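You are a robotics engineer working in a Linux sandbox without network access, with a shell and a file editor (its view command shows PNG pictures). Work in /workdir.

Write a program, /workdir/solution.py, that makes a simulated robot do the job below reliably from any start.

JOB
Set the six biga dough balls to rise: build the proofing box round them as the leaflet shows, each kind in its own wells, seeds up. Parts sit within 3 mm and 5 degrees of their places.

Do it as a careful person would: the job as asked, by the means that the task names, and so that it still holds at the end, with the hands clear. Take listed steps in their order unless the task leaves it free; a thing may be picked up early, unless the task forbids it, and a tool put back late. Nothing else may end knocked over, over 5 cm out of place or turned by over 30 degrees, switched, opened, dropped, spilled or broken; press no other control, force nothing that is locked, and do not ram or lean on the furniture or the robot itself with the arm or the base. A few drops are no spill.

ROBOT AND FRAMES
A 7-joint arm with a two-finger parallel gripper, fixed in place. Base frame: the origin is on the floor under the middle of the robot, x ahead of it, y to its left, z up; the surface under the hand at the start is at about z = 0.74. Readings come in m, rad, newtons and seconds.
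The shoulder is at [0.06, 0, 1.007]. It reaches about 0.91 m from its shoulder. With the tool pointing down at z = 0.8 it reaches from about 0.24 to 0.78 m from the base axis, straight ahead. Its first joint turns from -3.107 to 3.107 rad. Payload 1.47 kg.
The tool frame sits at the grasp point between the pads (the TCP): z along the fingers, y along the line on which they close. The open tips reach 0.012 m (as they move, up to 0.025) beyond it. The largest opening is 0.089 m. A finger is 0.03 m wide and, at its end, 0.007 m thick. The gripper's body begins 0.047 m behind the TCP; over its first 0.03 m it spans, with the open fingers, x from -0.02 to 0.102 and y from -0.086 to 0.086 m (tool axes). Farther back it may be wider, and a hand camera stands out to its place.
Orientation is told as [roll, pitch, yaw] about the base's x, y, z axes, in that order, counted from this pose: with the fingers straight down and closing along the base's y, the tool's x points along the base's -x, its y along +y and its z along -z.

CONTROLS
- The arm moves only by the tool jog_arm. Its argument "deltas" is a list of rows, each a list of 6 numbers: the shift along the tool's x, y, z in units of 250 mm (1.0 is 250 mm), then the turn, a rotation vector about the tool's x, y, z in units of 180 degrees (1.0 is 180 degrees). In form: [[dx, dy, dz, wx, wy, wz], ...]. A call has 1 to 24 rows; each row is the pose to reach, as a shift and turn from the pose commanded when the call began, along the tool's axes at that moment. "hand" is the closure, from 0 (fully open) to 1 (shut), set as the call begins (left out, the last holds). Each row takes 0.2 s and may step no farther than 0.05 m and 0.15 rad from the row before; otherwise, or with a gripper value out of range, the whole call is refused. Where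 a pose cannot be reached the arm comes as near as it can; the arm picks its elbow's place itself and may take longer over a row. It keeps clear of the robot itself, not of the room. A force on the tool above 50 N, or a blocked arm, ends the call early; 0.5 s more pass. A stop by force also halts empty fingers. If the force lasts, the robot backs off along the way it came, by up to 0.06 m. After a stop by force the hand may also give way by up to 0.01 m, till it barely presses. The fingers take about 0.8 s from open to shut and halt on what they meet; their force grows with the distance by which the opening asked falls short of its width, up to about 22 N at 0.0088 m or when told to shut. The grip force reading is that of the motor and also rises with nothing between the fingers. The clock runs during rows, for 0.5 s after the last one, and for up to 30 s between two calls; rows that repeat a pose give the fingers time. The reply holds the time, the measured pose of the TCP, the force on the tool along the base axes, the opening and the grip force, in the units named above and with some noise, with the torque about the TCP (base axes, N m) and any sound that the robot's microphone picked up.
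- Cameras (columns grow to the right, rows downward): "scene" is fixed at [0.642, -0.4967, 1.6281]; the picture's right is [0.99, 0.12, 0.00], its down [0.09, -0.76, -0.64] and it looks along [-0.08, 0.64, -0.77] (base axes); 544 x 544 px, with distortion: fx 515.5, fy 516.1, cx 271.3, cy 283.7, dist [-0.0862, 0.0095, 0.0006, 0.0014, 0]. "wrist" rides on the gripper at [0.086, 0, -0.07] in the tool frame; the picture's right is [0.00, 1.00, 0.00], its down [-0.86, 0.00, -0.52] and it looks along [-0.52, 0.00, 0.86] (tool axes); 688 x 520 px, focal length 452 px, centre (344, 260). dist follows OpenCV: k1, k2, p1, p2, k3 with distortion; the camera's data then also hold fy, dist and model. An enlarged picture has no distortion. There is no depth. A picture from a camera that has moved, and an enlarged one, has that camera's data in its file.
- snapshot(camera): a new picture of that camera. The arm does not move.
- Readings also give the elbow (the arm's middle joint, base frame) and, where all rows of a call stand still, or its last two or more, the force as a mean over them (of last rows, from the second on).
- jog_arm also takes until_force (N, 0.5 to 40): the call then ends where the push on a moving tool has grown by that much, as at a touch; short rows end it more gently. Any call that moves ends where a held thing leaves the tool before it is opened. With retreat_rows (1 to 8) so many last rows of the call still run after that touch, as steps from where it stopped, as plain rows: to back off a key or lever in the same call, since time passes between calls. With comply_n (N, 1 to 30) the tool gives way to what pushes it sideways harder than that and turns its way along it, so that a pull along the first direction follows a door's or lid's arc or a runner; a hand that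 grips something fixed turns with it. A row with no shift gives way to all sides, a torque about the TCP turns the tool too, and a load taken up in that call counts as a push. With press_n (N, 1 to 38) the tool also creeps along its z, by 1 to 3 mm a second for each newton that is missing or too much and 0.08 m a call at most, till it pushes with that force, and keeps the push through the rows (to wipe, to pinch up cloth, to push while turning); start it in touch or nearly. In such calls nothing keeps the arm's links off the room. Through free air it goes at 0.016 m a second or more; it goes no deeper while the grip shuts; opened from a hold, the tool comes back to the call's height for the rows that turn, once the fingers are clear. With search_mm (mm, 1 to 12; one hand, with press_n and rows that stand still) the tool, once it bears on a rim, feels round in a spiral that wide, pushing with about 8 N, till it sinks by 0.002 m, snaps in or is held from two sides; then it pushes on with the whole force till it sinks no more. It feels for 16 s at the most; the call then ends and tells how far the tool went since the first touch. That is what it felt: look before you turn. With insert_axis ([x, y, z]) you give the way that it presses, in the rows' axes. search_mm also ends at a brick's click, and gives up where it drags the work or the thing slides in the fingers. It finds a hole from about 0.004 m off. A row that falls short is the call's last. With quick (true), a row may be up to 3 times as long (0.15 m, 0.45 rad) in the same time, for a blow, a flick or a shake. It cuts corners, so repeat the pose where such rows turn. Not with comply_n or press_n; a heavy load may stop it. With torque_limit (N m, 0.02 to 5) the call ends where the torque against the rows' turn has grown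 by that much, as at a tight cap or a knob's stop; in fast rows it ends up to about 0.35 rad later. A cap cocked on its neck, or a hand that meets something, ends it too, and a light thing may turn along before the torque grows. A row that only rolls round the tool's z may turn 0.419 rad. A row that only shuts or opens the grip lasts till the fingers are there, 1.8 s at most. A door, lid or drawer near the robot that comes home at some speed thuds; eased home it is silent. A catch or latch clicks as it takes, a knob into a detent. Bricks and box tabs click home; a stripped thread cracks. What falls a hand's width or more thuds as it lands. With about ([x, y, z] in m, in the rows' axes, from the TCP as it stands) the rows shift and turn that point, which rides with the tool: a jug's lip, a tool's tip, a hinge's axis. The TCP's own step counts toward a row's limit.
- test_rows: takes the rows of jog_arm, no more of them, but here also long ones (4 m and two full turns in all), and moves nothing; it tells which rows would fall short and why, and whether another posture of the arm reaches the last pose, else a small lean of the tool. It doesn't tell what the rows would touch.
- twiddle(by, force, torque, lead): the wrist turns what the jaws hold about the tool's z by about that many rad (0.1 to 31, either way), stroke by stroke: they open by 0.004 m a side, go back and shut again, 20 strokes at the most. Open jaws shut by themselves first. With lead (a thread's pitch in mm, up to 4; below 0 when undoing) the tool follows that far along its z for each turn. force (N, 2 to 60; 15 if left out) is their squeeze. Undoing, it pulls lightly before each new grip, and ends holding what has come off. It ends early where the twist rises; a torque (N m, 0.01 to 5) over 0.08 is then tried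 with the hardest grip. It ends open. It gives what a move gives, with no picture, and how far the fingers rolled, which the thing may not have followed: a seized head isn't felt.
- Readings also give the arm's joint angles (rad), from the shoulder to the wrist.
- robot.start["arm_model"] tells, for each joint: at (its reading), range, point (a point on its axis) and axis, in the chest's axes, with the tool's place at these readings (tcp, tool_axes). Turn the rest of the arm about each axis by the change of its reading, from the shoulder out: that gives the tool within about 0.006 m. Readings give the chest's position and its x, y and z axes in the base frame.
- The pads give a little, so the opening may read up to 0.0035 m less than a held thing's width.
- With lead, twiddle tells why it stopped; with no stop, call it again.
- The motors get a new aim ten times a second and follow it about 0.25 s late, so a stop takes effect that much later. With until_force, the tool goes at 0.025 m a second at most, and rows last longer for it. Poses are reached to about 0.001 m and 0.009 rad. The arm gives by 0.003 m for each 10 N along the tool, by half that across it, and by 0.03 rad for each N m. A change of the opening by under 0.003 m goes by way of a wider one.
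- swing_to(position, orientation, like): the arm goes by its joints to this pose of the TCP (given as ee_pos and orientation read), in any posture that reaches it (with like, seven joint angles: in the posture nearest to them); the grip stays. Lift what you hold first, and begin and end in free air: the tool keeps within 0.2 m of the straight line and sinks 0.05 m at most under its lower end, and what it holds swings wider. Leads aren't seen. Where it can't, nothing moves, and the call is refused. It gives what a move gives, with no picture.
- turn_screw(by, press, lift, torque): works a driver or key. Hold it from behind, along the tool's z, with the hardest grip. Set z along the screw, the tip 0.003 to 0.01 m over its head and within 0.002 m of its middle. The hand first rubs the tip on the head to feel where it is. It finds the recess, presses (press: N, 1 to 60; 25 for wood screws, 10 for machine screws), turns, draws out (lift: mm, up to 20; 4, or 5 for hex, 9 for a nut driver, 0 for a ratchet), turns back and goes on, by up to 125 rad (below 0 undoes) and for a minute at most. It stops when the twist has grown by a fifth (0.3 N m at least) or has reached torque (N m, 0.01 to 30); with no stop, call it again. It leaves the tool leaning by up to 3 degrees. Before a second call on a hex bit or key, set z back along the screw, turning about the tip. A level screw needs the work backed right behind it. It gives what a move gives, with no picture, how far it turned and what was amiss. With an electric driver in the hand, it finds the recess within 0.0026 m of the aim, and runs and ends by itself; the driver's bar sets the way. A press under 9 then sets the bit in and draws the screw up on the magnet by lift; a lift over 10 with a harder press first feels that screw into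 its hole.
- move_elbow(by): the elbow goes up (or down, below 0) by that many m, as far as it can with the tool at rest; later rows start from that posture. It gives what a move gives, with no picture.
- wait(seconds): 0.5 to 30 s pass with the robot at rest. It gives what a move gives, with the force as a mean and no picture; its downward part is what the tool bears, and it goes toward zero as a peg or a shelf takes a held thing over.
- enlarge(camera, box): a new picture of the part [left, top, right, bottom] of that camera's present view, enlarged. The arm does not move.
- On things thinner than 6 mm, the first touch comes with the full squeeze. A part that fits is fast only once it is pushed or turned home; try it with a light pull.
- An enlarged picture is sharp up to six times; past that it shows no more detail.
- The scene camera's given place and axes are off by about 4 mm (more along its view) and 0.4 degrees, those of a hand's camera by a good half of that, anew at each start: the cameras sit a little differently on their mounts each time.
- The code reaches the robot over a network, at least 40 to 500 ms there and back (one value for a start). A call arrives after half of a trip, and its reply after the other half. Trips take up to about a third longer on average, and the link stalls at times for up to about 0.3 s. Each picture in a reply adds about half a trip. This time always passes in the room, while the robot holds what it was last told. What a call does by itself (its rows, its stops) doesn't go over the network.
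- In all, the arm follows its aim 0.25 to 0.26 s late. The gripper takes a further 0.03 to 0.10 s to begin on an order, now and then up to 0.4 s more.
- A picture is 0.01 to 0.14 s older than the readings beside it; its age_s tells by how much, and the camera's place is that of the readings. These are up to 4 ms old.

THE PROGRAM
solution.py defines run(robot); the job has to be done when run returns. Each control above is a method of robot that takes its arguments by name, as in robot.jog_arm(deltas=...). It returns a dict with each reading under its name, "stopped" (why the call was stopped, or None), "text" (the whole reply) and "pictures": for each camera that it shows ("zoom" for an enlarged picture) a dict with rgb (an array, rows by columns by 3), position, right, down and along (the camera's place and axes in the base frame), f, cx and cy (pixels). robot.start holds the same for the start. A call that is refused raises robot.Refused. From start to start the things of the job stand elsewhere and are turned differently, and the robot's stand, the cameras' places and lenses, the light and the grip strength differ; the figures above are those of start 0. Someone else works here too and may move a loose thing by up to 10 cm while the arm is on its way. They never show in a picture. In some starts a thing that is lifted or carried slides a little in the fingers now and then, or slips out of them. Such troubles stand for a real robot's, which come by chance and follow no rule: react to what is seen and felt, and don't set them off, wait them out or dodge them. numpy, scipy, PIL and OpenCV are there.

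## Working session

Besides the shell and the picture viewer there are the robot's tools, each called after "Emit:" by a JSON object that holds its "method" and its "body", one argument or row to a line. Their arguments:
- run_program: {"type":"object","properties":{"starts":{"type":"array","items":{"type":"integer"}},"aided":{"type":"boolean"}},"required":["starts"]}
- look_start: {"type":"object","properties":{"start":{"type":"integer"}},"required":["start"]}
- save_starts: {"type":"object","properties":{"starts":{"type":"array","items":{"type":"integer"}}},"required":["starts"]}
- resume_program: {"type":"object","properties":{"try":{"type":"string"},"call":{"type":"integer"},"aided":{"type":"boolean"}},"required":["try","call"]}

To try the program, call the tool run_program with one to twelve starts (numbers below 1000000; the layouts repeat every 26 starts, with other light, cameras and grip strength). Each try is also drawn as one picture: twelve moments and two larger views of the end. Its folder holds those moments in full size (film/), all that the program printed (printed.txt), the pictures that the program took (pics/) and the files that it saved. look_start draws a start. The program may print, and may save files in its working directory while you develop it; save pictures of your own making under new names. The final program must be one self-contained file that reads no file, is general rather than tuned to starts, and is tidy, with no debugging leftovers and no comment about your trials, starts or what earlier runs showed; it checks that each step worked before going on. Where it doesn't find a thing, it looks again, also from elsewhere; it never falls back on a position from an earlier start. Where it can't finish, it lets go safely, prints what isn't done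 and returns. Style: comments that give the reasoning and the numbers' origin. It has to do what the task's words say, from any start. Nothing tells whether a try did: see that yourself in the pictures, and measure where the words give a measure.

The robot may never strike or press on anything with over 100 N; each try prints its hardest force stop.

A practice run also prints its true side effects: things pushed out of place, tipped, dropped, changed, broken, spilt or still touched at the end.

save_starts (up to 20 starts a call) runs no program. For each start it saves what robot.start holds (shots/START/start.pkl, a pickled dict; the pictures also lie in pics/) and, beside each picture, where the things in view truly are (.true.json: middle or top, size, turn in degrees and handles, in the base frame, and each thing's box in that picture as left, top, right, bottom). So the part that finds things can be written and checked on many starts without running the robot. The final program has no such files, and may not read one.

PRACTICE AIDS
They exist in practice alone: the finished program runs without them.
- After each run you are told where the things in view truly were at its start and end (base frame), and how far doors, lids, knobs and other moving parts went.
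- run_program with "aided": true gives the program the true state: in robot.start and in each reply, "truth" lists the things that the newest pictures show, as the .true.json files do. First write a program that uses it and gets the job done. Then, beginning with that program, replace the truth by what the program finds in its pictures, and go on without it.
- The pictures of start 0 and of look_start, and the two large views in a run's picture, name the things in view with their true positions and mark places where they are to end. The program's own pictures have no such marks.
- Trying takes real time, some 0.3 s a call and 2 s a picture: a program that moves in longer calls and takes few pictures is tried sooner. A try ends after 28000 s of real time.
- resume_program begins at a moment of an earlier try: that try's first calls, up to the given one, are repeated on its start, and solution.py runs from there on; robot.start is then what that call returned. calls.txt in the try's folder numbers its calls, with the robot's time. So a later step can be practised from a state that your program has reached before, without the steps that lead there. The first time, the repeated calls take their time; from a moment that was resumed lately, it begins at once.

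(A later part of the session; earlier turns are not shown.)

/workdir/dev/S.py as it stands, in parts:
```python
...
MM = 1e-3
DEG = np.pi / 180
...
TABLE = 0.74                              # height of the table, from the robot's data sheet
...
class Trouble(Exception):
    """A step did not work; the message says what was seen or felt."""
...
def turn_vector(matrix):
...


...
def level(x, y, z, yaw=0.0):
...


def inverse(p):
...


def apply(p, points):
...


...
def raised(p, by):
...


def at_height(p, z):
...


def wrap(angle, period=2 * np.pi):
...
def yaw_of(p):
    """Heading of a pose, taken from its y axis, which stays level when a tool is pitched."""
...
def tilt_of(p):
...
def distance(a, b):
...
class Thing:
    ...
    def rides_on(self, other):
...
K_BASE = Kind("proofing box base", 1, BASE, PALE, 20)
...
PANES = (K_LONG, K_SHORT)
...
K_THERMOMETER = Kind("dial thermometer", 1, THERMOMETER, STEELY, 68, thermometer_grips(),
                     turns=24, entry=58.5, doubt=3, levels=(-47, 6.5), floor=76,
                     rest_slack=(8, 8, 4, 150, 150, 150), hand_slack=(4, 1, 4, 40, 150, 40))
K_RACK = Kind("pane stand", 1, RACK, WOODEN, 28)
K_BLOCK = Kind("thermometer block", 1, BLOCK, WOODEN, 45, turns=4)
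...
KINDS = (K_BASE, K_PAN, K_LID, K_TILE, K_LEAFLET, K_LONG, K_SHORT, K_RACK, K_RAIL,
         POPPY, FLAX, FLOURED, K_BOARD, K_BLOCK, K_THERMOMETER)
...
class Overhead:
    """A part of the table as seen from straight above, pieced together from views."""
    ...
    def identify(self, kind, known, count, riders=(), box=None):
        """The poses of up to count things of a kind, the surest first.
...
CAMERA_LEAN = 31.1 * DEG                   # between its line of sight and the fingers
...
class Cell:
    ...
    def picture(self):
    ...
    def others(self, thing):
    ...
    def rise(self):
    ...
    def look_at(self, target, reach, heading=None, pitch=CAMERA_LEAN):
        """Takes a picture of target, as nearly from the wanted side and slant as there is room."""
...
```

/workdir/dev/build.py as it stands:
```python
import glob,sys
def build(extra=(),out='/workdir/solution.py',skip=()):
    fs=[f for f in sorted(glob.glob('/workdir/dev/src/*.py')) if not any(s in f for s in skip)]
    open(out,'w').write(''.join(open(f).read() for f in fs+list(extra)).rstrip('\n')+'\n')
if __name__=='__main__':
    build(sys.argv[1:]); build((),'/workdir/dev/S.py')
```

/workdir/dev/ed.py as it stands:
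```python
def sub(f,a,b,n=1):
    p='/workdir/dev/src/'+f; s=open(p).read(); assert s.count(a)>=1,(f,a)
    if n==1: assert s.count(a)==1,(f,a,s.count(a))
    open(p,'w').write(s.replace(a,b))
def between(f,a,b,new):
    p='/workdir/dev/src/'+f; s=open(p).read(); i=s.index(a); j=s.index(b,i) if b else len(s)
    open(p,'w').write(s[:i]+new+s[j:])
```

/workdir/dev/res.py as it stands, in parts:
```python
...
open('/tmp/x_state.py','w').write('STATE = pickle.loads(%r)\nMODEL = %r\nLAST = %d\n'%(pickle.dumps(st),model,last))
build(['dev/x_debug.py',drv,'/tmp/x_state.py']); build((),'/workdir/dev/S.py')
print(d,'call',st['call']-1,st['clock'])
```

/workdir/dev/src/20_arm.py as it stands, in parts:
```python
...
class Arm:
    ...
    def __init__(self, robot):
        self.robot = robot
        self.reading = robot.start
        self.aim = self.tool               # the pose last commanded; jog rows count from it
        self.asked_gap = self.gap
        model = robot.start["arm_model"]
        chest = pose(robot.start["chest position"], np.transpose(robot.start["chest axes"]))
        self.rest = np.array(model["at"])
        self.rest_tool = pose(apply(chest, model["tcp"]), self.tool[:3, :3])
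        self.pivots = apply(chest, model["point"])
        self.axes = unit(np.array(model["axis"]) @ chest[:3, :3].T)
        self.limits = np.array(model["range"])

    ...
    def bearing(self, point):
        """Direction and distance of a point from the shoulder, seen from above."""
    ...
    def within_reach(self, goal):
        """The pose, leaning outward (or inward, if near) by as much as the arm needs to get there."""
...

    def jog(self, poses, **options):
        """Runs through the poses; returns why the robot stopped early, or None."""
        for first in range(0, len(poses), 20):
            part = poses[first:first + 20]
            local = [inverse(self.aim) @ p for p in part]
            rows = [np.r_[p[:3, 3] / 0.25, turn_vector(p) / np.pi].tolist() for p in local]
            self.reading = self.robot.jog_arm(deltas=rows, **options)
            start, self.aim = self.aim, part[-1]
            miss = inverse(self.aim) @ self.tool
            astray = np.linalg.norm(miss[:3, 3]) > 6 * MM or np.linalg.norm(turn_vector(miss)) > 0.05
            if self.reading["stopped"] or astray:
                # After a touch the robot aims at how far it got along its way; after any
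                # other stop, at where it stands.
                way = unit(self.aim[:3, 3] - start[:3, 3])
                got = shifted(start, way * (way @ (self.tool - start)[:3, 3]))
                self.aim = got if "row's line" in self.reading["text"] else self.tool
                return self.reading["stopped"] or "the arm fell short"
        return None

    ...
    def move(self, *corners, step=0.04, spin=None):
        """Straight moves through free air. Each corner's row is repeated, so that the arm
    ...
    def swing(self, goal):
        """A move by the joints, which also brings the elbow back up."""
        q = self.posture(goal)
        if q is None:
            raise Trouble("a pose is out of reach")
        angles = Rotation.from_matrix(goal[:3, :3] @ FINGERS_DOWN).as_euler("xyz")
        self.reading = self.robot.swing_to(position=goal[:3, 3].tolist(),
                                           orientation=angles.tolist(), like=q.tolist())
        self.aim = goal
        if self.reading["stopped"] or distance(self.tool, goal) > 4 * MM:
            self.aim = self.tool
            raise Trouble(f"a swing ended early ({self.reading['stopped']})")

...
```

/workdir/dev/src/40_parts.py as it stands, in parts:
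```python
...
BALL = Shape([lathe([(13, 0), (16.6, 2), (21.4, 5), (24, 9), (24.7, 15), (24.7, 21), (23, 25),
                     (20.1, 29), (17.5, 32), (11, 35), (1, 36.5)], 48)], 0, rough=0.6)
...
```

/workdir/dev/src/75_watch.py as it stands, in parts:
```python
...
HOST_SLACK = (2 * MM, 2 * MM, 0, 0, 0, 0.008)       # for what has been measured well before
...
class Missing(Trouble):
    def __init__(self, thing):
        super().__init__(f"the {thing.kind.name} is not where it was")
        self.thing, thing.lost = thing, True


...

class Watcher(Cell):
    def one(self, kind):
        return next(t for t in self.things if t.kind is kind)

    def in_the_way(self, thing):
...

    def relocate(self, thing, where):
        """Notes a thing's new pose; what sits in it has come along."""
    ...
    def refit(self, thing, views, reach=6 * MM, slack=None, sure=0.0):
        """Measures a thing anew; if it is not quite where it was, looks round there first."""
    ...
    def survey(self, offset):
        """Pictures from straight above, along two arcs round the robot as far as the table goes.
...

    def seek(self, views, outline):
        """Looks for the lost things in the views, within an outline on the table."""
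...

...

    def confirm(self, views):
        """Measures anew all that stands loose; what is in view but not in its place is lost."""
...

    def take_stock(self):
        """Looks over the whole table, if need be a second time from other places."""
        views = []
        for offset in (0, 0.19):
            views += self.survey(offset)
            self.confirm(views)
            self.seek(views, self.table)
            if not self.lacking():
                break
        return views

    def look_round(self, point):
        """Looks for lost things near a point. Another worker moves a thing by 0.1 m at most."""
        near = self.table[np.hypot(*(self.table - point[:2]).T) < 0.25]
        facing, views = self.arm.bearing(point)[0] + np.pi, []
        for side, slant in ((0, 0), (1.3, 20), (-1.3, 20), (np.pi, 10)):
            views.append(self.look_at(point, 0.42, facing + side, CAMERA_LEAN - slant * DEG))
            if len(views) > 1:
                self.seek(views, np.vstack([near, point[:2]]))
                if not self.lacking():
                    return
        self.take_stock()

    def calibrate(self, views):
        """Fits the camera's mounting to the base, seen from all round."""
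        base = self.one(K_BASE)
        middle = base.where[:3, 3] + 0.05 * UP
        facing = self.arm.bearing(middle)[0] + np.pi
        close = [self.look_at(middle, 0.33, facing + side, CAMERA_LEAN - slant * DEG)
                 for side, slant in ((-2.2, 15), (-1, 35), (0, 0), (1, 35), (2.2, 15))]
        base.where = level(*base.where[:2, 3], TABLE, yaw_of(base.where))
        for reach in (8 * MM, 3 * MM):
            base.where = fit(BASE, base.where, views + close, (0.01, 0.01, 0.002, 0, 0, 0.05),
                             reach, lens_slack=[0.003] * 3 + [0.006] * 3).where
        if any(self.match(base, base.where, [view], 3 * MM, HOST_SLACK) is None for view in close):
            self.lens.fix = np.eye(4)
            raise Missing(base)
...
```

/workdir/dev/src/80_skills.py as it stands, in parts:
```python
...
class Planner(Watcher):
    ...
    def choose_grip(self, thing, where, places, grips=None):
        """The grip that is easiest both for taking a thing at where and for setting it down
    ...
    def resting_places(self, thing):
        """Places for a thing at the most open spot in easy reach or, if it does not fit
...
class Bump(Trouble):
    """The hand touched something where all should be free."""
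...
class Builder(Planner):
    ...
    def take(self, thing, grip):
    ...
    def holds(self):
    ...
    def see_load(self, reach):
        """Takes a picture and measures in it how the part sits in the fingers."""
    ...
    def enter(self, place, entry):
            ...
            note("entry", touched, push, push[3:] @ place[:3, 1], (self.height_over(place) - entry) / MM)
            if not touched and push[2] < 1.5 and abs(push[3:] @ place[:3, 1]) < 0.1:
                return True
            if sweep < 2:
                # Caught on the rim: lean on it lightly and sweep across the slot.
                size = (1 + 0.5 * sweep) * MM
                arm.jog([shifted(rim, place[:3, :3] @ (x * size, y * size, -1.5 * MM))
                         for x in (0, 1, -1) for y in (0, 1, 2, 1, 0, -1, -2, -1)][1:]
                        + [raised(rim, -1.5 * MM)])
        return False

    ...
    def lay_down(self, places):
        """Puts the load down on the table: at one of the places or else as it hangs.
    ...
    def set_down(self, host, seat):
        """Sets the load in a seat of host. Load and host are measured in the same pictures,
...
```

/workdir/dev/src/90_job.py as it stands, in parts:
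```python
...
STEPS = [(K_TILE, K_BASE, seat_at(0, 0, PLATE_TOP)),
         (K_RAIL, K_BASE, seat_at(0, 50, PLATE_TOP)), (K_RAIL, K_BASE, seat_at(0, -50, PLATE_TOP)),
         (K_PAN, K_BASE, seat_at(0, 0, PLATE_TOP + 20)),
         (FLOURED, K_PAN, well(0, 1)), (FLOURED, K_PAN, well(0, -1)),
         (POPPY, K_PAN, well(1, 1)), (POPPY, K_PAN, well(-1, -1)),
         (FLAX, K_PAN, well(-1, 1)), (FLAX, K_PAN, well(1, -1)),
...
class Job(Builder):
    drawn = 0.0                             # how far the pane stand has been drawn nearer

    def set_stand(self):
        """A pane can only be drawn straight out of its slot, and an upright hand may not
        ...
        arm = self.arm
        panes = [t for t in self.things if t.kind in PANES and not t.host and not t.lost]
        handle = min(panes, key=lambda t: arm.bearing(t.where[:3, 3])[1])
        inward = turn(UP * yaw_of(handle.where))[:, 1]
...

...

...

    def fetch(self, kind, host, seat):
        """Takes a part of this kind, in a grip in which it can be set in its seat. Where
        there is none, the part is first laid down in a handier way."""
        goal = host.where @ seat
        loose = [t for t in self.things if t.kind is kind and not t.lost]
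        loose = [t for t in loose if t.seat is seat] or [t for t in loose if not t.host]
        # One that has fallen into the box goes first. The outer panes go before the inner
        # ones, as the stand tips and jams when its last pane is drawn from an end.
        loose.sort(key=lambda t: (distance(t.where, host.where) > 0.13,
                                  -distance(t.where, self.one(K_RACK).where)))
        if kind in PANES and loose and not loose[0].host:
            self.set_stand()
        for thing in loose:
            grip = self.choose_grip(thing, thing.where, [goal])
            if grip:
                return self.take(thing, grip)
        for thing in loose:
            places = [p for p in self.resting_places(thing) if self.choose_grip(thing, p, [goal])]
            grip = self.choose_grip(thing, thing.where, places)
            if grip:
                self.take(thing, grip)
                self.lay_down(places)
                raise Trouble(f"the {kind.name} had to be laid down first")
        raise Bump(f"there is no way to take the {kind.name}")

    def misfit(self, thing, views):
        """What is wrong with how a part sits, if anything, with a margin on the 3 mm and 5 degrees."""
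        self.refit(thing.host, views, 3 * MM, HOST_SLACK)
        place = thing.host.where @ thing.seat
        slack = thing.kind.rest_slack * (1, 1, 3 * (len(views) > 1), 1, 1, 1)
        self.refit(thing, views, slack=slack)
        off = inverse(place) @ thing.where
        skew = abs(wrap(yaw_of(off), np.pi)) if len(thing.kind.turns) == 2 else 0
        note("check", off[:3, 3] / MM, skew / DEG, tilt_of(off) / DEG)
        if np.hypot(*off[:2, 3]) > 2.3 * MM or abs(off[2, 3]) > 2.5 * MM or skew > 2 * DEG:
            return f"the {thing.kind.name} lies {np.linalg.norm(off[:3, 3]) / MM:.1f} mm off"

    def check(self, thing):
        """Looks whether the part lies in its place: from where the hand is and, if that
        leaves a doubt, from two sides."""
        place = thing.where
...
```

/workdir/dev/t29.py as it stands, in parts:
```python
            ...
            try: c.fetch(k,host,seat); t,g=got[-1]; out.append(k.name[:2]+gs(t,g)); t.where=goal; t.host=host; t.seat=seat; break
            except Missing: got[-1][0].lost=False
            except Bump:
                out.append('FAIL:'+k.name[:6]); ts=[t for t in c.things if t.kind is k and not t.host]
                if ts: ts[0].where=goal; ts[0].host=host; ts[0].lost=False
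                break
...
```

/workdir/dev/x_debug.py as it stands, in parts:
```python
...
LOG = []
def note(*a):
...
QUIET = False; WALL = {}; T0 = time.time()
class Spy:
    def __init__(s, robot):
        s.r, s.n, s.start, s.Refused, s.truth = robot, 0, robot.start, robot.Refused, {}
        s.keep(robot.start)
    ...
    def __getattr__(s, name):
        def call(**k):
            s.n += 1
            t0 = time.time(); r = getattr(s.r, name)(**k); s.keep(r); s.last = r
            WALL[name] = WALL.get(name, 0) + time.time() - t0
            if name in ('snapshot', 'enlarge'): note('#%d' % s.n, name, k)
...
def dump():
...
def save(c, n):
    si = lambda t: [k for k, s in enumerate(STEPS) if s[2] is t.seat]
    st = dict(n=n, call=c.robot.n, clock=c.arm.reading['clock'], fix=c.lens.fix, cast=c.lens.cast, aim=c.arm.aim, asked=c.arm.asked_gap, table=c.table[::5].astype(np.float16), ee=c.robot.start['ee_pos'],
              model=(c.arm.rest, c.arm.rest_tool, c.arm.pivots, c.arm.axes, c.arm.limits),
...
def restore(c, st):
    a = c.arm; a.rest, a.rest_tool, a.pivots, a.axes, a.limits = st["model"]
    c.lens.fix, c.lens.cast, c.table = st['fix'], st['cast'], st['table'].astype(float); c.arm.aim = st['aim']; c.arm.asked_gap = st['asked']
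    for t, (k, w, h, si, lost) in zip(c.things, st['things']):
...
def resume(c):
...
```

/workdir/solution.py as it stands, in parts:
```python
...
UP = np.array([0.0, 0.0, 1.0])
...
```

```bash
cd /workdir/dev; cat > /tmp/e1.py <<'EOF'
from ed import *
between('90_job.py','    def fetch(self, kind, host, seat):',None,'''    def fetch(self, kind, host, seat):
        """Takes a part of this kind, in a grip in which it can be set in its seat. Where
        there is none, the part is first laid down in a handier way."""
        goal = host.where @ seat
        loose = [t for t in self.things if t.kind is kind]
        loose = [t for t in loose if t.seat is seat] or [t for t in loose if not t.host]
        # One that has fallen into the box goes first. The outer panes go before the inner
        # ones, as the stand tips and jams when its last pane is drawn from an end.
        loose.sort(key=lambda t: (distance(t.where, host.where) > 0.13,
                                  -distance(t.where, self.one(K_RACK).where)))
        if kind in PANES and not loose[0].host:
            self.set_stand()
        for thing in loose:
            grip = self.choose_grip(thing, thing.where, [goal])
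            if grip:
                return self.take(thing, grip)
        for thing in loose:
            places = [p for p in self.resting_places(thing) if self.choose_grip(thing, p, [goal])]
            grip = self.choose_grip(thing, thing.where, places)
            if grip:
                self.take(thing, grip)
                self.lay_down(places)
                raise Trouble(f"the {kind.name} had to be laid down first")
        raise Bump(f"there is no way to take the {kind.name}")

    def misfit(self, thing, views):
        """What is wrong with how a part sits, if anything, with a margin on the 3 mm and 5 degrees."""
        self.refit(thing.host, views, 3 * MM, HOST_SLACK)
        place = thing.host.where @ thing.seat
        slack = thing.kind.rest_slack * (1, 1, 3 * (len(views) > 1), 1, 1, 1)
        self.refit(thing, views, slack=slack)
        off = inverse(place) @ thing.where
        skew = abs(wrap(yaw_of(off), np.pi)) if len(thing.kind.turns) == 2 else 0
        note("check", off[:3, 3] / MM, skew / DEG, tilt_of(off) / DEG)
        if np.hypot(*off[:2, 3]) > 2.3 * MM or abs(off[2, 3]) > 2.5 * MM or skew > 2 * DEG:
            return f"the {thing.kind.name} lies {np.linalg.norm(off[:3, 3]) / MM:.1f} mm off"

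    def check(self, thing):
        """Looks whether the part lies in its place: from where the hand is and, if that
        leaves a doubt, from two sides. A ball is only measured well from straight above."""
        place = thing.where
        middle = apply(place, thing.kind.shape.middle)
        views = [self.look_at(middle, 0.2) if thing.kind.shape is BALL else self.picture()]
        try:
            if not self.misfit(thing, views):
                return
        except Missing as trouble:
            trouble.thing.lost = False
        self.relocate(thing, place)
        facing = self.arm.bearing(middle)[0] + np.pi
        views = [self.look_at(middle, 0.28, facing + side, CAMERA_LEAN - 20 * DEG)
                 for side in (-1.2, 1.2)] + views * (thing.kind.shape is BALL)
        fault = self.misfit(thing, views)
        if fault:
            raise Trouble(fault)

    def recover(self, trouble):
        print(f"Trying again: {trouble}.")
        note("TROUBLE", trouble)
        if self.held and not self.holds():
            thing, self.held = self.held, None
            thing.where, thing.lost = at_height(self.arm.tool @ self.in_hand, TABLE), True
        elif self.held and isinstance(trouble, BadGrip) and self.held.kind not in PANES:
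            self.lay_down(self.resting_places(self.held))
        if isinstance(trouble, Bump):
            self.take_stock()

    def persist(self, action, *arguments):
        """Tries an action until it works. After two hard knocks something unseen is in the
        way, and going on would do harm."""
        trouble = None
        for _ in range(8):
            try:
                if trouble:
                    self.recover(trouble)
                return action(*arguments)
            except (Trouble, self.robot.Refused) as caught:
                trouble = caught
            if self.arm.knocks >= 2 or self.fruitless >= 2:
                break
        raise Trouble(trouble)

    def get_ready(self):
        views = [] if len(self.walls) else self.take_stock()
        self.find(K_BASE)
        self.calibrate(views)

    def put(self, kind, host, seat):
        self.find(K_BASE, host.kind, kind)
        if not self.held:
            self.fetch(kind, host, seat)
        thing = self.held
        self.set_down(host, seat)
        self.check(thing)

    def step(self, kind, host_kind, seat):
        if kind is K_THERMOMETER:
            self.one(kind).lost = True      # from high up, its thin stem was hardly seen
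        self.persist(self.put, kind, self.one(host_kind), seat)

    def stand_back(self):
        """Puts down what is still held, a pane in its stand, and lifts the hand clear."""
        if self.held and self.holds():
            pane = self.held.kind in PANES
            self.lay_down([self.held.home] if pane else self.resting_places(self.held))
        self.held = None
        self.rise()
        self.arm.move(self.arm.within_reach(raised(self.arm.aim, 0.05)))


def run(robot):
    job, done = Job(robot), 0
    try:
        job.persist(job.get_ready)
        for step in STEPS:
            job.step(*step)
            done += 1
        print("The proofing box is built round the six dough balls.")
    except Trouble as trouble:
        print(f"Giving up: {trouble}.")
        print("Not in place: " + ", ".join(kind.name for kind, _, _ in STEPS[done:]) + ".")
    finally:
        job.stand_back()
''')
sub('90_job.py','''        panes = [t for t in self.things if t.kind in PANES and not t.host and not t.lost]
''','''        panes = [t for t in self.things if t.kind in PANES and not t.host and not t.lost]
''')
sub('20_arm.py','''        self.asked_gap = self.gap
        model''','''        self.asked_gap = self.gap
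        self.knocks = 0                    # how often the robot has stopped at a hard push
        model''')
between('75_watch.py','    def seek(self, views, outline):','    def confirm(self, views):','''    def seek(self, things, views, outline):
        """Looks in the views for those of the things that are lost, within an outline on the table."""
        overhead, base, block = Overhead(views, outline), self.one(K_BASE), self.one(K_BLOCK)
        for kind in KINDS:
            lost = [t for t in things if t.kind is kind and t.lost]
            if not lost:
                continue
            riders = [t for t in self.things if t.rides_on(lost[0])]
            known = [(t.kind.shape, t.where) for t in self.others(None)
                     if not t.lost and t not in riders]
            seats = [(t.kind.shape, inverse(lost[0].where) @ t.where) for t in riders]
            box = base.where if not base.lost and distance(lost[0].where, base.where) < 0.25 else None
            for thing, where in zip(lost, overhead.identify(kind, known, len(lost), seats, box)):
                # Of the turns that look alike, the one nearest to how it stood.
                where = min((where @ turned for turned in kind.turns),
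                            key=lambda p: abs(wrap(yaw_of(p) - yaw_of(thing.where))))
                self.relocate(thing, where)
                thing.lost, thing.host, thing.seat = False, None, None
                if kind is K_THERMOMETER and block.lost and tilt_of(where) < 30 * DEG:
                    block.where, block.lost = level(*where[:2, 3], TABLE), False    # hidden by the dial
                note("FOUND", kind.name, where[:3, 3] / MM, yaw_of(where) / DEG, tilt_of(where) / DEG)

''')
between('75_watch.py','    def take_stock(self):','    def calibrate(self, views):','''    def take_stock(self):
        """Looks over the whole table, if need be a second time from other places."""
        views = []
        for offset in (0, 0.19):
            views += self.survey(offset)
            self.confirm(views)
            self.seek(self.things, views, self.table)
            if not any(t.lost for t in self.things if t.kind.grips or t.kind is K_BASE):
                break
        return views

    def look_round(self, thing):
        """Looks for a thing near where it was. Another worker moves it by 0.1 m at most."""
        point = apply(thing.where, thing.kind.shape.middle)
        near = self.table[np.hypot(*(self.table - point[:2]).T) < 0.25]
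        facing, views = self.arm.bearing(point)[0] + np.pi, []
        for side, slant in ((0, 0), (1.3, 20), (-1.3, 20), (np.pi, 10)):
            views.append(self.look_at(point, 0.28 + thing.kind.shape.radius, facing + side,
                                      CAMERA_LEAN - slant * DEG))
            if len(views) > 1:
                self.seek([thing], views, np.vstack([near, point[:2]]))
                if not thing.lost:
                    return

    def find(self, *kinds):
        """Makes sure that all things of these kinds are known."""
        for thing in [t for kind in kinds for t in self.things if t.kind is kind]:
            if thing.lost and thing.where[2, 3] > 0:        # it has been seen before
                self.look_round(thing)
            if thing.lost:
                self.take_stock()
            if thing.lost:
                self.fruitless += 1
                raise Trouble(f"a {thing.kind.name} is nowhere to be seen")

''')
sub('75_watch.py','''class Watcher(Cell):
''','''class Watcher(Cell):
    fruitless = 0                           # how often the whole table was searched in vain

''')
sub('80_skills.py','''            if not touched and push[2] < 1.5 and abs(push[3:] @ place[:3, 1]) < 0.1:
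                return True
''','''            if not touched and push[2] < 1.5 and abs(push[3:] @ place[:3, 1]) < 0.1:
                # A pane caught by one end swings in the fingers with hardly any force.
                before = self.in_hand
                if self.held.kind in PANES:
                    self.see_load(3 * MM)
                swung = turn_vector(self.in_hand @ inverse(before))[1]
                note("swung", swung / MM)
                return abs(swung) < 0.014
''')
EOF
PYTHONPATH=. python3 /tmp/e1.py; cd ..; grep -h "force" runs/0[12]*/log.txt | grep -v until_force | grep -o "stopped.*" | cut -c1-150 | sort | uniq -c | sort -rn | head; grep -h "^#" runs/0[12]*/log.txt | grep -o "q3 [-0-9.]* .\{10,\}" | cut -c9-90 | sed 's/[0-9.]\+/N/g' | sort | uniq -c | sort -rn | head -20
```

```text
      2 stopped in row 7: the force on the tool changed by as much as was asked; the commanded pose now lies on the row's line, as far along as the tool got 0
      2 stopped in row 6: the force on the tool changed by as much as was asked; the commanded pose now lies on the row's line, as far along as the tool got 0
      2 stopped in row 5: the force on the tool changed by as much as was asked; the commanded pose now lies on the row's line, as far along as the tool got 0
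      1 stopped on its way (stopped in row 3: the force on the tool changed by as much as was asked; the commanded pose now lies on the row's line, as far alo
      1 stopped in row 14: the force on the tool changed by as much as was asked; the commanded pose now lies on the row's line, as far along as the tool got 
      1 stopped in row 13: the force on the tool changed by as much as was asked; the commanded pose now lies on the row's line, as far along as the tool got 
      1 stopped in row 10: the force on the tool changed by as much as was asked; the commanded pose now lies on the row's line, as far along as the tool got 
    124 stopped in row N: the force on the tool changed by as much as was aske
    108  stopped in row N: the force on the tool changed by as much as was aske
     46 stopped in row N: the force on the tool changed by as much as was ask
     40  stopped in row N: the force on the tool changed by as much as was ask
     10 stopped in row N: the held thing left the tool; the commanded pose is  stopped in 
      5 stopped in row N: the force on the tool changed by as much as was asked; the comma
      5  the force on the tool passed its limit at N N (the readings are from 
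      2 the held thing left the tool; the commanded pose is now the measured o stopped: th
      2 the force on the tool passed its limit at N N (the readings are from 
      2 stopped in row N: the force on the tool changed by as much as was asked; the comm
      2   heard: thud
      1  the held thing left the tool; the commanded pose is now the measured o heard: thu
      1  stopped in row N: the held thing left the tool; the commanded pose is  stopped in
      1  stopped in row N: the force on the tool changed by as much as was asked; the comm
      1  stopped in row N: the force on the tool changed by as much as was asked; the com
      1  heard: thud
```

```bash
cd /workdir/dev; cat > /tmp/e1.py <<'EOF'
from ed import *
sub('75_watch.py','''        self.thing, thing.lost = thing, True
''','''        self.thing = thing
''')
sub('90_job.py','''        except Missing as trouble:
            trouble.thing.lost = False
        self.relocate(thing, place)
''','''        except Missing:
            pass
        self.relocate(thing, place)
''')
sub('90_job.py','''        if isinstance(trouble, Bump):
            self.take_stock()
''','''        if isinstance(trouble, Missing):
            # What sits in the box has most likely been moved along with it.
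            along = trouble.thing.host and trouble.thing is not self.missed
            self.missed = self.one(K_BASE) if along else trouble.thing
            self.missed.lost = True
            self.missed = trouble.thing
        if isinstance(trouble, Bump):
            self.take_stock()
''')
sub('90_job.py','''            self.missed = self.one(K_BASE) if along else trouble.thing
            self.missed.lost = True
''','''            (self.one(K_BASE) if along else trouble.thing).lost = True
''')
sub('90_job.py','''has been drawn nearer
''','''has been drawn nearer
    missed = None                           # the thing that was last missed
''')
sub('20_arm.py','''            self.reading = self.robot.jog_arm(deltas=rows, **options)
''','''            self.read(self.robot.jog_arm(deltas=rows, **options))
''')
sub('20_arm.py','''        self.reading = self.robot.swing_to(position=goal[:3, 3].tolist(),
                                           orientation=angles.tolist(), like=q.tolist())
''','''        self.read(self.robot.swing_to(position=goal[:3, 3].tolist(), orientation=angles.tolist(),
                                      like=q.tolist()))
''')
sub('20_arm.py','''    def jog(self, poses, **options):
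''','''    def read(self, reply):
        self.reading = reply
        self.knocks += "passed its limit" in (reply["stopped"] or "")

    def jog(self, poses, **options):
''')
EOF
PYTHONPATH=. python3 /tmp/e1.py; cat > x_run.py <<'EOF'


def run(robot):
    robot = Spy(robot)
    try: job(robot)
    except Exception: print(traceback.format_exc()[-500:])
    dump()
def job(robot):
    c = Job(robot); first = 0
    if robot.start['clock'] > 1:
        first = resume(c)
    else:
        c.persist(c.get_ready)
        print('lost', [t.kind.name for t in c.things if t.lost])
    LOG.append(('lens', c.lens.fix))
    try:
        for n, step in list(enumerate(STEPS))[first:LAST]:
            if n in SKIP: continue
            note('=====', n, step[0].name, 'after call', robot.n); save(c, n); robot.limit = robot.n + 170
            c.step(*step)
        save(c, LAST); print('DONE', robot.n)
    except Trouble as t:
        print('GIVE UP at', n, t)
    robot.limit = 1e9
    c.stand_back()
LAST = 16; SKIP = ()
EOF
python3 - <<'EOF'
s=open('x_debug.py').read()
s=s.replace("            s.n += 1\n","            s.n += 1\n            if s.n > s.limit: raise SystemError('call limit')\n")
s=s.replace("class Spy:\n","class Spy:\n    limit = 150\n")
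s=s.replace("table=c.table[::5].astype(np.float16),","table=c.table[::5].astype(np.float16), walls=c.walls, drawn=c.drawn,")
s=s.replace("c.arm.aim = st['aim'];","c.walls = st.get('walls', c.walls); c.drawn = st.get('drawn', 0); c.arm.aim = st['aim'];")
open('x_debug.py','w').write(s)
EOF
cd ..; python3 dev/build.py dev/x_debug.py dev/x_run.py; grep -n "lacking" solution.py; python3 -c "import solution"; python3 -m pyflakes solution.py 2>&1 | head
```

```text
python3.13: No module named pyflakes
```

Emit:
{"method": "run_program", "body": {
  "starts": [61,62,63,64],
  "aided": true
}}

```text
start 61: the program ran to its end; ended at 1149 s after 567 calls; force stops 0; side effects: proof lid is still touched; picture: runs/027_start61/film.png
truly, at the start (base frame, m): proofing box base middle [0.388, 0.35, 0.799], turned -46.0 degrees; terracotta warming tile middle [0.272, 0.256, 0.748], turned -50.0 degrees; roll pan middle [0.64, 0.2, 0.752], turned -45.0 degrees; wooden rail middle [0.496, 0.413, 0.75], turned -46.0 degrees; wooden rail middle [0.491, 0.51, 0.75], turned 138.0 degrees; floured dough ball middle [0.549, -0.042, 0.77], turned 149.0 degrees; floured dough ball middle [0.746, -0.043, 0.758], turned 109.0 degrees; poppy seed dough ball middle [0.494, 0.041, 0.77], turned -43.0 degrees; poppy seed dough ball middle [0.387, 0.139, 0.758], turned 125.0 degrees; flax seed dough ball middle [0.637, -0.013, 0.763], turned 67.0 degrees; flax seed dough ball middle [0.592, 0.071, 0.77], turned -94.0 degrees; short side pane middle [0.242, 0.622, 0.797], turned -54.0 degrees; short side pane middle [0.274, 0.646, 0.797], turned -54.0 degrees; long side pane middle [0.306, 0.67, 0.797], turned -54.0 degrees; long side pane middle [0.338, 0.694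, 0.797], turned -54.0 degrees; proofing box lid middle [0.115, 0.529, 0.759], turned 137.0 degrees
truly, at the end (base frame, m): proofing box base middle [0.388, 0.349, 0.799], turned -46.0 degrees; roll pan middle [0.389, 0.35, 0.792], turned -47.0 degrees; floured dough ball middle [0.366, 0.327, 0.802], turned 163.0 degrees; floured dough ball middle [0.415, 0.373, 0.802], turned 123.0 degrees; poppy seed dough ball middle [0.456, 0.327, 0.802], turned 105.0 degrees; poppy seed dough ball middle [0.32, 0.375, 0.802], turned 168.0 degrees; flax seed dough ball middle [0.37, 0.419, 0.802], turned 142.0 degrees; flax seed dough ball middle [0.409, 0.28, 0.802], turned 144.0 degrees; short side pane middle [0.467, 0.265, 0.809], turned -136.0 degrees; short side pane middle [0.309, 0.433, 0.809], turned 43.0 degrees; long side pane middle [0.327, 0.29, 0.809], turned -46.0 degrees; long side pane middle [0.45, 0.408, 0.809], turned -46.0 degrees; proofing box lid middle [0.384, 0.339, 0.879], turned -47.0 degrees; dial thermometer middle [0.83, 0.319, 0.753], turned -122.0 degrees; floured board middle [0.521, 0.07, 0.746], turned -43.0 degrees; leaflet middle [0.644, 0.589, 0.873], turned -47.0 degrees
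lost []
Trying again: the flax seed dough ball does not go in.
Trying again: the proofing box lid lies 8.2 mm off.
Trying again: the proofing box lid is not where it was.
Trying again: the proofing box lid does not go in.
, line 230, in move
    stop = self.jog([p for start, goal in zip((self.aim, *corners), corners)
                     for p in self.line(start, goal, step, spin) + [goal]])
  File "solution.py", line 199, in jog
    self.read(self.robot.jog_arm(deltas=rows, **options))
              ~~~~~~~~~~~~~~~~~~^^^^^^^^^^^^^^^^^^^^^^^^
  File "solution.py", line 2017, in call
    if s.n > s.limit: raise SystemError('call limit')
                      ^^^^^^^^^^^^^^^^^^^^^^^^^^^^^^^
SystemError: call limit

start 62: the program ran to its end; ended at 953 s after 512 calls; force stops 0; side effects: proof pane2 is still touched; picture: runs/027_start62/film.png
truly, at the start (base frame, m): proofing box base middle [0.468, 0.044, 0.799], turned -85.0 degrees; terracotta warming tile middle [0.305, 0.053, 0.748], turned -102.0 degrees; roll pan middle [0.548, -0.265, 0.752], turned -90.0 degrees; wooden rail middle [0.599, 0.015, 0.75], turned -87.0 degrees; wooden rail middle [0.663, -0.01, 0.75], turned 96.0 degrees; floured dough ball middle [0.4, -0.398, 0.758], turned 68.0 degrees; floured dough ball middle [0.671, -0.304, 0.758], turned -145.0 degrees; poppy seed dough ball middle [0.406, -0.284, 0.77], turned -23.0 degrees; poppy seed dough ball middle [0.447, -0.508, 0.758], turned -144.0 degrees; flax seed dough ball middle [0.321, -0.315, 0.77], turned 42.0 degrees; flax seed dough ball middle [0.326, -0.152, 0.77], turned -145.0 degrees; short side pane middle [0.541, 0.298, 0.797], turned -93.0 degrees; short side pane middle [0.581, 0.295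, 0.797], turned -93.0 degrees; long side pane middle [0.621, 0.293, 0.797], turned -93.0 degrees; long side pane middle [0.661, 0.291, 0.797], turned -93.0 degrees; proofing box lid middle [0.402, 0.39, 0.759], turned 89.0 degrees
truly, at the end (base frame, m): proofing box base middle [0.468, 0.044, 0.799], turned -85.0 degrees; roll pan middle [0.468, 0.044, 0.792], turned 95.0 degrees; floured dough ball middle [0.436, 0.041, 0.802], turned 163.0 degrees; floured dough ball middle [0.499, 0.047, 0.802], turned 29.0 degrees; poppy seed dough ball middle [0.507, -0.018, 0.802], turned -108.0 degrees; poppy seed dough ball middle [0.428, 0.106, 0.802], turned -3.0 degrees; flax seed dough ball middle [0.442, -0.023, 0.802], turned 103.0 degrees; flax seed dough ball middle [0.494, 0.111, 0.802], turned 86.0 degrees; short side pane middle [0.558, 0.295, 0.797], turned -93.0 degrees; short side pane middle [0.598, 0.293, 0.797], turned -93.0 degrees; long side pane middle [0.38, 0.076, 0.932], turned 95.0 degrees; long side pane middle [0.552, 0.052, 0.809], turned 95.0 degrees; proofing box lid middle [0.402, 0.39, 0.759], turned 89.0 degrees; dial thermometer middle [0.726, -0.437, 0.753], turned 155.0 degrees; slotted pane stand middle [0.616, 0.292, 0.755], turned -93.0 degrees; floured board middle [0.36, -0.251, 0.746], turned -87.0 degrees
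lost ['leaflet']
Trying again: a move ended early (stopped in row 6: the held thing left the tool; the commanded pose is now the measured one).
Trying again: the flax seed dough ball lies 2.4 mm off.
Trying again: the long side pane does not go in.
Trying again: the long side pane does not go in.
Trying again: the long side pane does not go in.
e 2029, in picture
    v = _picture(self, *a, **k); v.n = self.robot.n; v.truth = self.robot.last.get('truth')
  File "solution.py", line 1175, in picture
    view = View({**self.arm.reading, **self.robot.snapshot(camera="wrist")}, "wrist", self.lens)
                                       ~~~~~~~~~~~~~~~~~~~^^^^^^^^^^^^^^^^
  File "solution.py", line 2017, in call
    if s.n > s.limit: raise SystemError('call limit')
                      ^^^^^^^^^^^^^^^^^^^^^^^^^^^^^^^
SystemError: call limit

start 63: the program ran to its end; ended at 826 s after 344 calls; force stops 0; side effects: none; picture: runs/027_start63/film.png
truly, at the start (base frame, m): proofing box base middle [0.386, 0.365, 0.799], turned -44.0 degrees; terracotta warming tile middle [0.278, 0.231, 0.748], turned -29.0 degrees; roll pan middle [0.651, 0.238, 0.752], turned -67.0 degrees; wooden rail middle [0.499, 0.423, 0.75], turned -46.0 degrees; wooden rail middle [0.483, 0.527, 0.75], turned -36.0 degrees; floured dough ball middle [0.334, 0.126, 0.758], turned 12.0 degrees; floured dough ball middle [0.612, 0.028, 0.77], turned -50.0 degrees; poppy seed dough ball middle [0.495, 0.127, 0.77], turned -122.0 degrees; poppy seed dough ball middle [0.566, -0.095, 0.76], turned 167.0 degrees; flax seed dough ball middle [0.706, -0.009, 0.758], turned 6.0 degrees; flax seed dough ball middle [0.561, 0.089, 0.77], turned -50.0 degrees; short side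 pane middle [0.238, 0.608, 0.797], turned -29.0 degrees; short side pane middle [0.258, 0.643, 0.797], turned -29.0 degrees; long side pane middle [0.277, 0.678, 0.797], turned -29.0 degrees; long side pane middle [0.297, 0.713, 0.797], turned -29.0 degrees; proofing box lid middle [0.111, 0.501, 0.759], turned -50.0 degrees
truly, at the end (base frame, m): proofing box base middle [0.386, 0.365, 0.799], turned -44.0 degrees; roll pan middle [0.387, 0.364, 0.792], turned -44.0 degrees; floured dough ball middle [0.366, 0.341, 0.802], turned 43.0 degrees; floured dough ball middle [0.411, 0.388, 0.802], turned -46.0 degrees; poppy seed dough ball middle [0.495, 0.127, 0.77], turned -122.0 degrees; poppy seed dough ball middle [0.457, 0.342, 0.802], turned -128.0 degrees; flax seed dough ball middle [0.706, -0.009, 0.758], turned 6.0 degrees; flax seed dough ball middle [0.561, 0.089, 0.77], turned -50.0 degrees; short side pane middle [0.238, 0.608, 0.797], turned -29.0 degrees; long side pane middle [0.277, 0.678, 0.797], turned -29.0 degrees; long side pane middle [0.297, 0.713, 0.797], turned -29.0 degrees; proofing box lid middle [0.111, 0.501, 0.759], turned -50.0 degrees; dial thermometer middle [0.832, 0.124, 0.783], turned 27.0 degrees; floured board middle [0.53, 0.063, 0.746], turned -50.0 degrees; leaflet middle [0.697, 0.526, 0.873], turned -43.0 degrees; slotted pane stand middle [0.267, 0.659, 0.755], turned -29.0 degrees
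lost []
Trying again: the poppy seed dough ball lies 3.8 mm off.
Trying again: the poppy seed dough ball lies 4.4 mm off.
Trying again: the poppy seed dough ball lies 4.3 mm off.
Trying again: the poppy seed dough ball is not where it was.
Trying again: the poppy seed dough ball lies 3.5 mm off.
Trying again: the poppy seed dough ball lies 4.2 mm off.
e "solution.py", line 268, in swing
    self.read(self.robot.swing_to(position=goal[:3, 3].tolist(), orientation=angles.tolist(),
              ~~~~~~~~~~~~~~~~~~~^^^^^^^^^^^^^^^^^^^^^^^^^^^^^^^^^^^^^^^^^^^^^^^^^^^^^^^^^^^^
                                  like=q.tolist()))
                                  ^^^^^^^^^^^^^^^^
  File "solution.py", line 2017, in call
    if s.n > s.limit: raise SystemError('call limit')
                      ^^^^^^^^^^^^^^^^^^^^^^^^^^^^^^^
SystemError: call limit

start 64: the program ran to its end; ended at 993 s after 481 calls; force stops 0; side effects: none; picture: runs/027_start64/film.png
truly, at the start (base frame, m): proofing box base middle [0.405, 0.299, 0.799], turned -43.0 degrees; terracotta warming tile middle [0.294, 0.198, 0.748], turned -53.0 degrees; roll pan middle [0.682, 0.153, 0.752], turned -51.0 degrees; wooden rail middle [0.543, 0.355, 0.75], turned -51.0 degrees; wooden rail middle [0.621, 0.392, 0.75], turned -51.0 degrees; floured dough ball middle [0.451, 0.032, 0.77], turned 42.0 degrees; floured dough ball middle [0.692, -0.116, 0.758], turned -160.0 degrees; poppy seed dough ball middle [0.39, 0.072, 0.758], turned 149.0 degrees; poppy seed dough ball middle [0.834, -0.04, 0.758], turned -146.0 degrees; flax seed dough ball middle [0.616, -0.068, 0.77], turned 86.0 degrees; flax seed dough ball middle [0.531, 0.108, 0.77], turned -126.0 degrees; long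 side pane middle [0.335, 0.624, 0.797], turned -56.0 degrees; long side pane middle [0.369, 0.646, 0.797], turned -56.0 degrees; proofing box lid middle [0.137, 0.497, 0.759], turned -53.0 degrees; dial thermometer middle [0.752, -0.062, 0.753], turned -158.0 degrees; floured board middle [0.557, 0.015, 0.746], turned -47.0 degrees
truly, at the end (base frame, m): proofing box base middle [0.405, 0.299, 0.799], turned -43.0 degrees; roll pan middle [0.405, 0.299, 0.792], turned -43.0 degrees; floured dough ball middle [0.383, 0.274, 0.802], turned 136.0 degrees; floured dough ball middle [0.428, 0.324, 0.802], turned -112.0 degrees; poppy seed dough ball middle [0.338, 0.319, 0.802], turned -148.0 degrees; poppy seed dough ball middle [0.475, 0.28, 0.802], turned -99.0 degrees; flax seed dough ball middle [0.381, 0.365, 0.802], turned -16.0 degrees; flax seed dough ball middle [0.43, 0.233, 0.802], turned -64.0 degrees; short side pane middle [0.489, 0.221, 0.809], turned 47.0 degrees; short side pane middle [0.32, 0.377, 0.809], turned -133.0 degrees; long side pane middle [0.348, 0.236, 0.809], turned -43.0 degrees; long side pane middle [0.463, 0.361, 0.809], turned -43.0 degrees; proofing box lid middle [0.405, 0.301, 0.868], turned 137.0 degrees; dial thermometer middle [0.404, 0.301, 0.865], turned 179.0 degrees
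lost []
Trying again: the poppy seed dough ball lies 3.0 mm off.
Trying again: the poppy seed dough ball is not where it was.
DONE 480
```

```bash
cd /workdir; grep -n "=====\|TROUBLE\|check" runs/027_start61/log.txt | sed -n '18,80p' | cut -c1-150; cat dev/tr.sh dev/lg.sh
```

```text
778:TROUBLE the flax seed dough ball does not go in
836:check [0.34,0.36,0.] 0 0
837:===== 9 flax seed dough ball after call 270
876:check [0.73,-0.69,-0.] 0 0
877:===== 10 long side pane after call 294
921:check [0.38,0.24,0.] 0.0832 0.08163
922:===== 11 long side pane after call 321
965:check [0.71,-0.31,0.] 0.1098 0.04173
966:===== 12 short side pane after call 347
1007:check [-0.01,0.21,0.] 0.1381 0.1975
1008:===== 13 short side pane after call 372
1049:check [0.22,0.02,0.] 0.2337 0.2425
1050:===== 14 proofing box lid after call 397
1136:check [0.21,-5.46,6.17] 0.3413 0.07493
1137:TROUBLE the proofing box lid lies 8.2 mm off
1144:TROUBLE the proofing box lid is not where it was
1246:TROUBLE the proofing box lid does not go in
#!/bin/bash
# tr.sh RUN k before [width]: the lines before the k-th trouble
f=$(ls -d runs/$1*|head -1)/log.txt; n=$(grep -n TROUBLE $f | sed -n "$2p" | cut -d: -f1)
head -n $n $f | grep -v "snapshot\|^settle" | tail -n $3 | sed -E "s/jog_arm/j/; s/swing_to 0/sw/; s/ q3 [-0-9.]*//; s/\{'hand': ([0-9.]{1,5})[0-9]*\}/h\1/; s/\{'until_force': ([0-9.]*)\}/u\1/; s/stopped in row ([0-9]*): the force.*/TOUCH\1/; s/ +/ /g" | cut -c1-${4:-130}
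#!/bin/bash
# lg.sh RUN from to : compact log between two call numbers
awk -v a=$2 -v b=$3 '/^#/{n=substr($1,2)+0} n>=a&&n<=b' runs/$1*/log.txt | grep -v snapshot | sed -E "s/jog_arm/j/; s/ q3 [-0-9.]*//; s/\{'hand': ([0-9.]{1,5})[0-9]*\}/h\1/; s/\{'until_force': ([0-9.]*)\}/u\1/; s/stopped in row ([0-9]*): the force.*/TOUCH\1/" | cut -c1-${4:-150}
```

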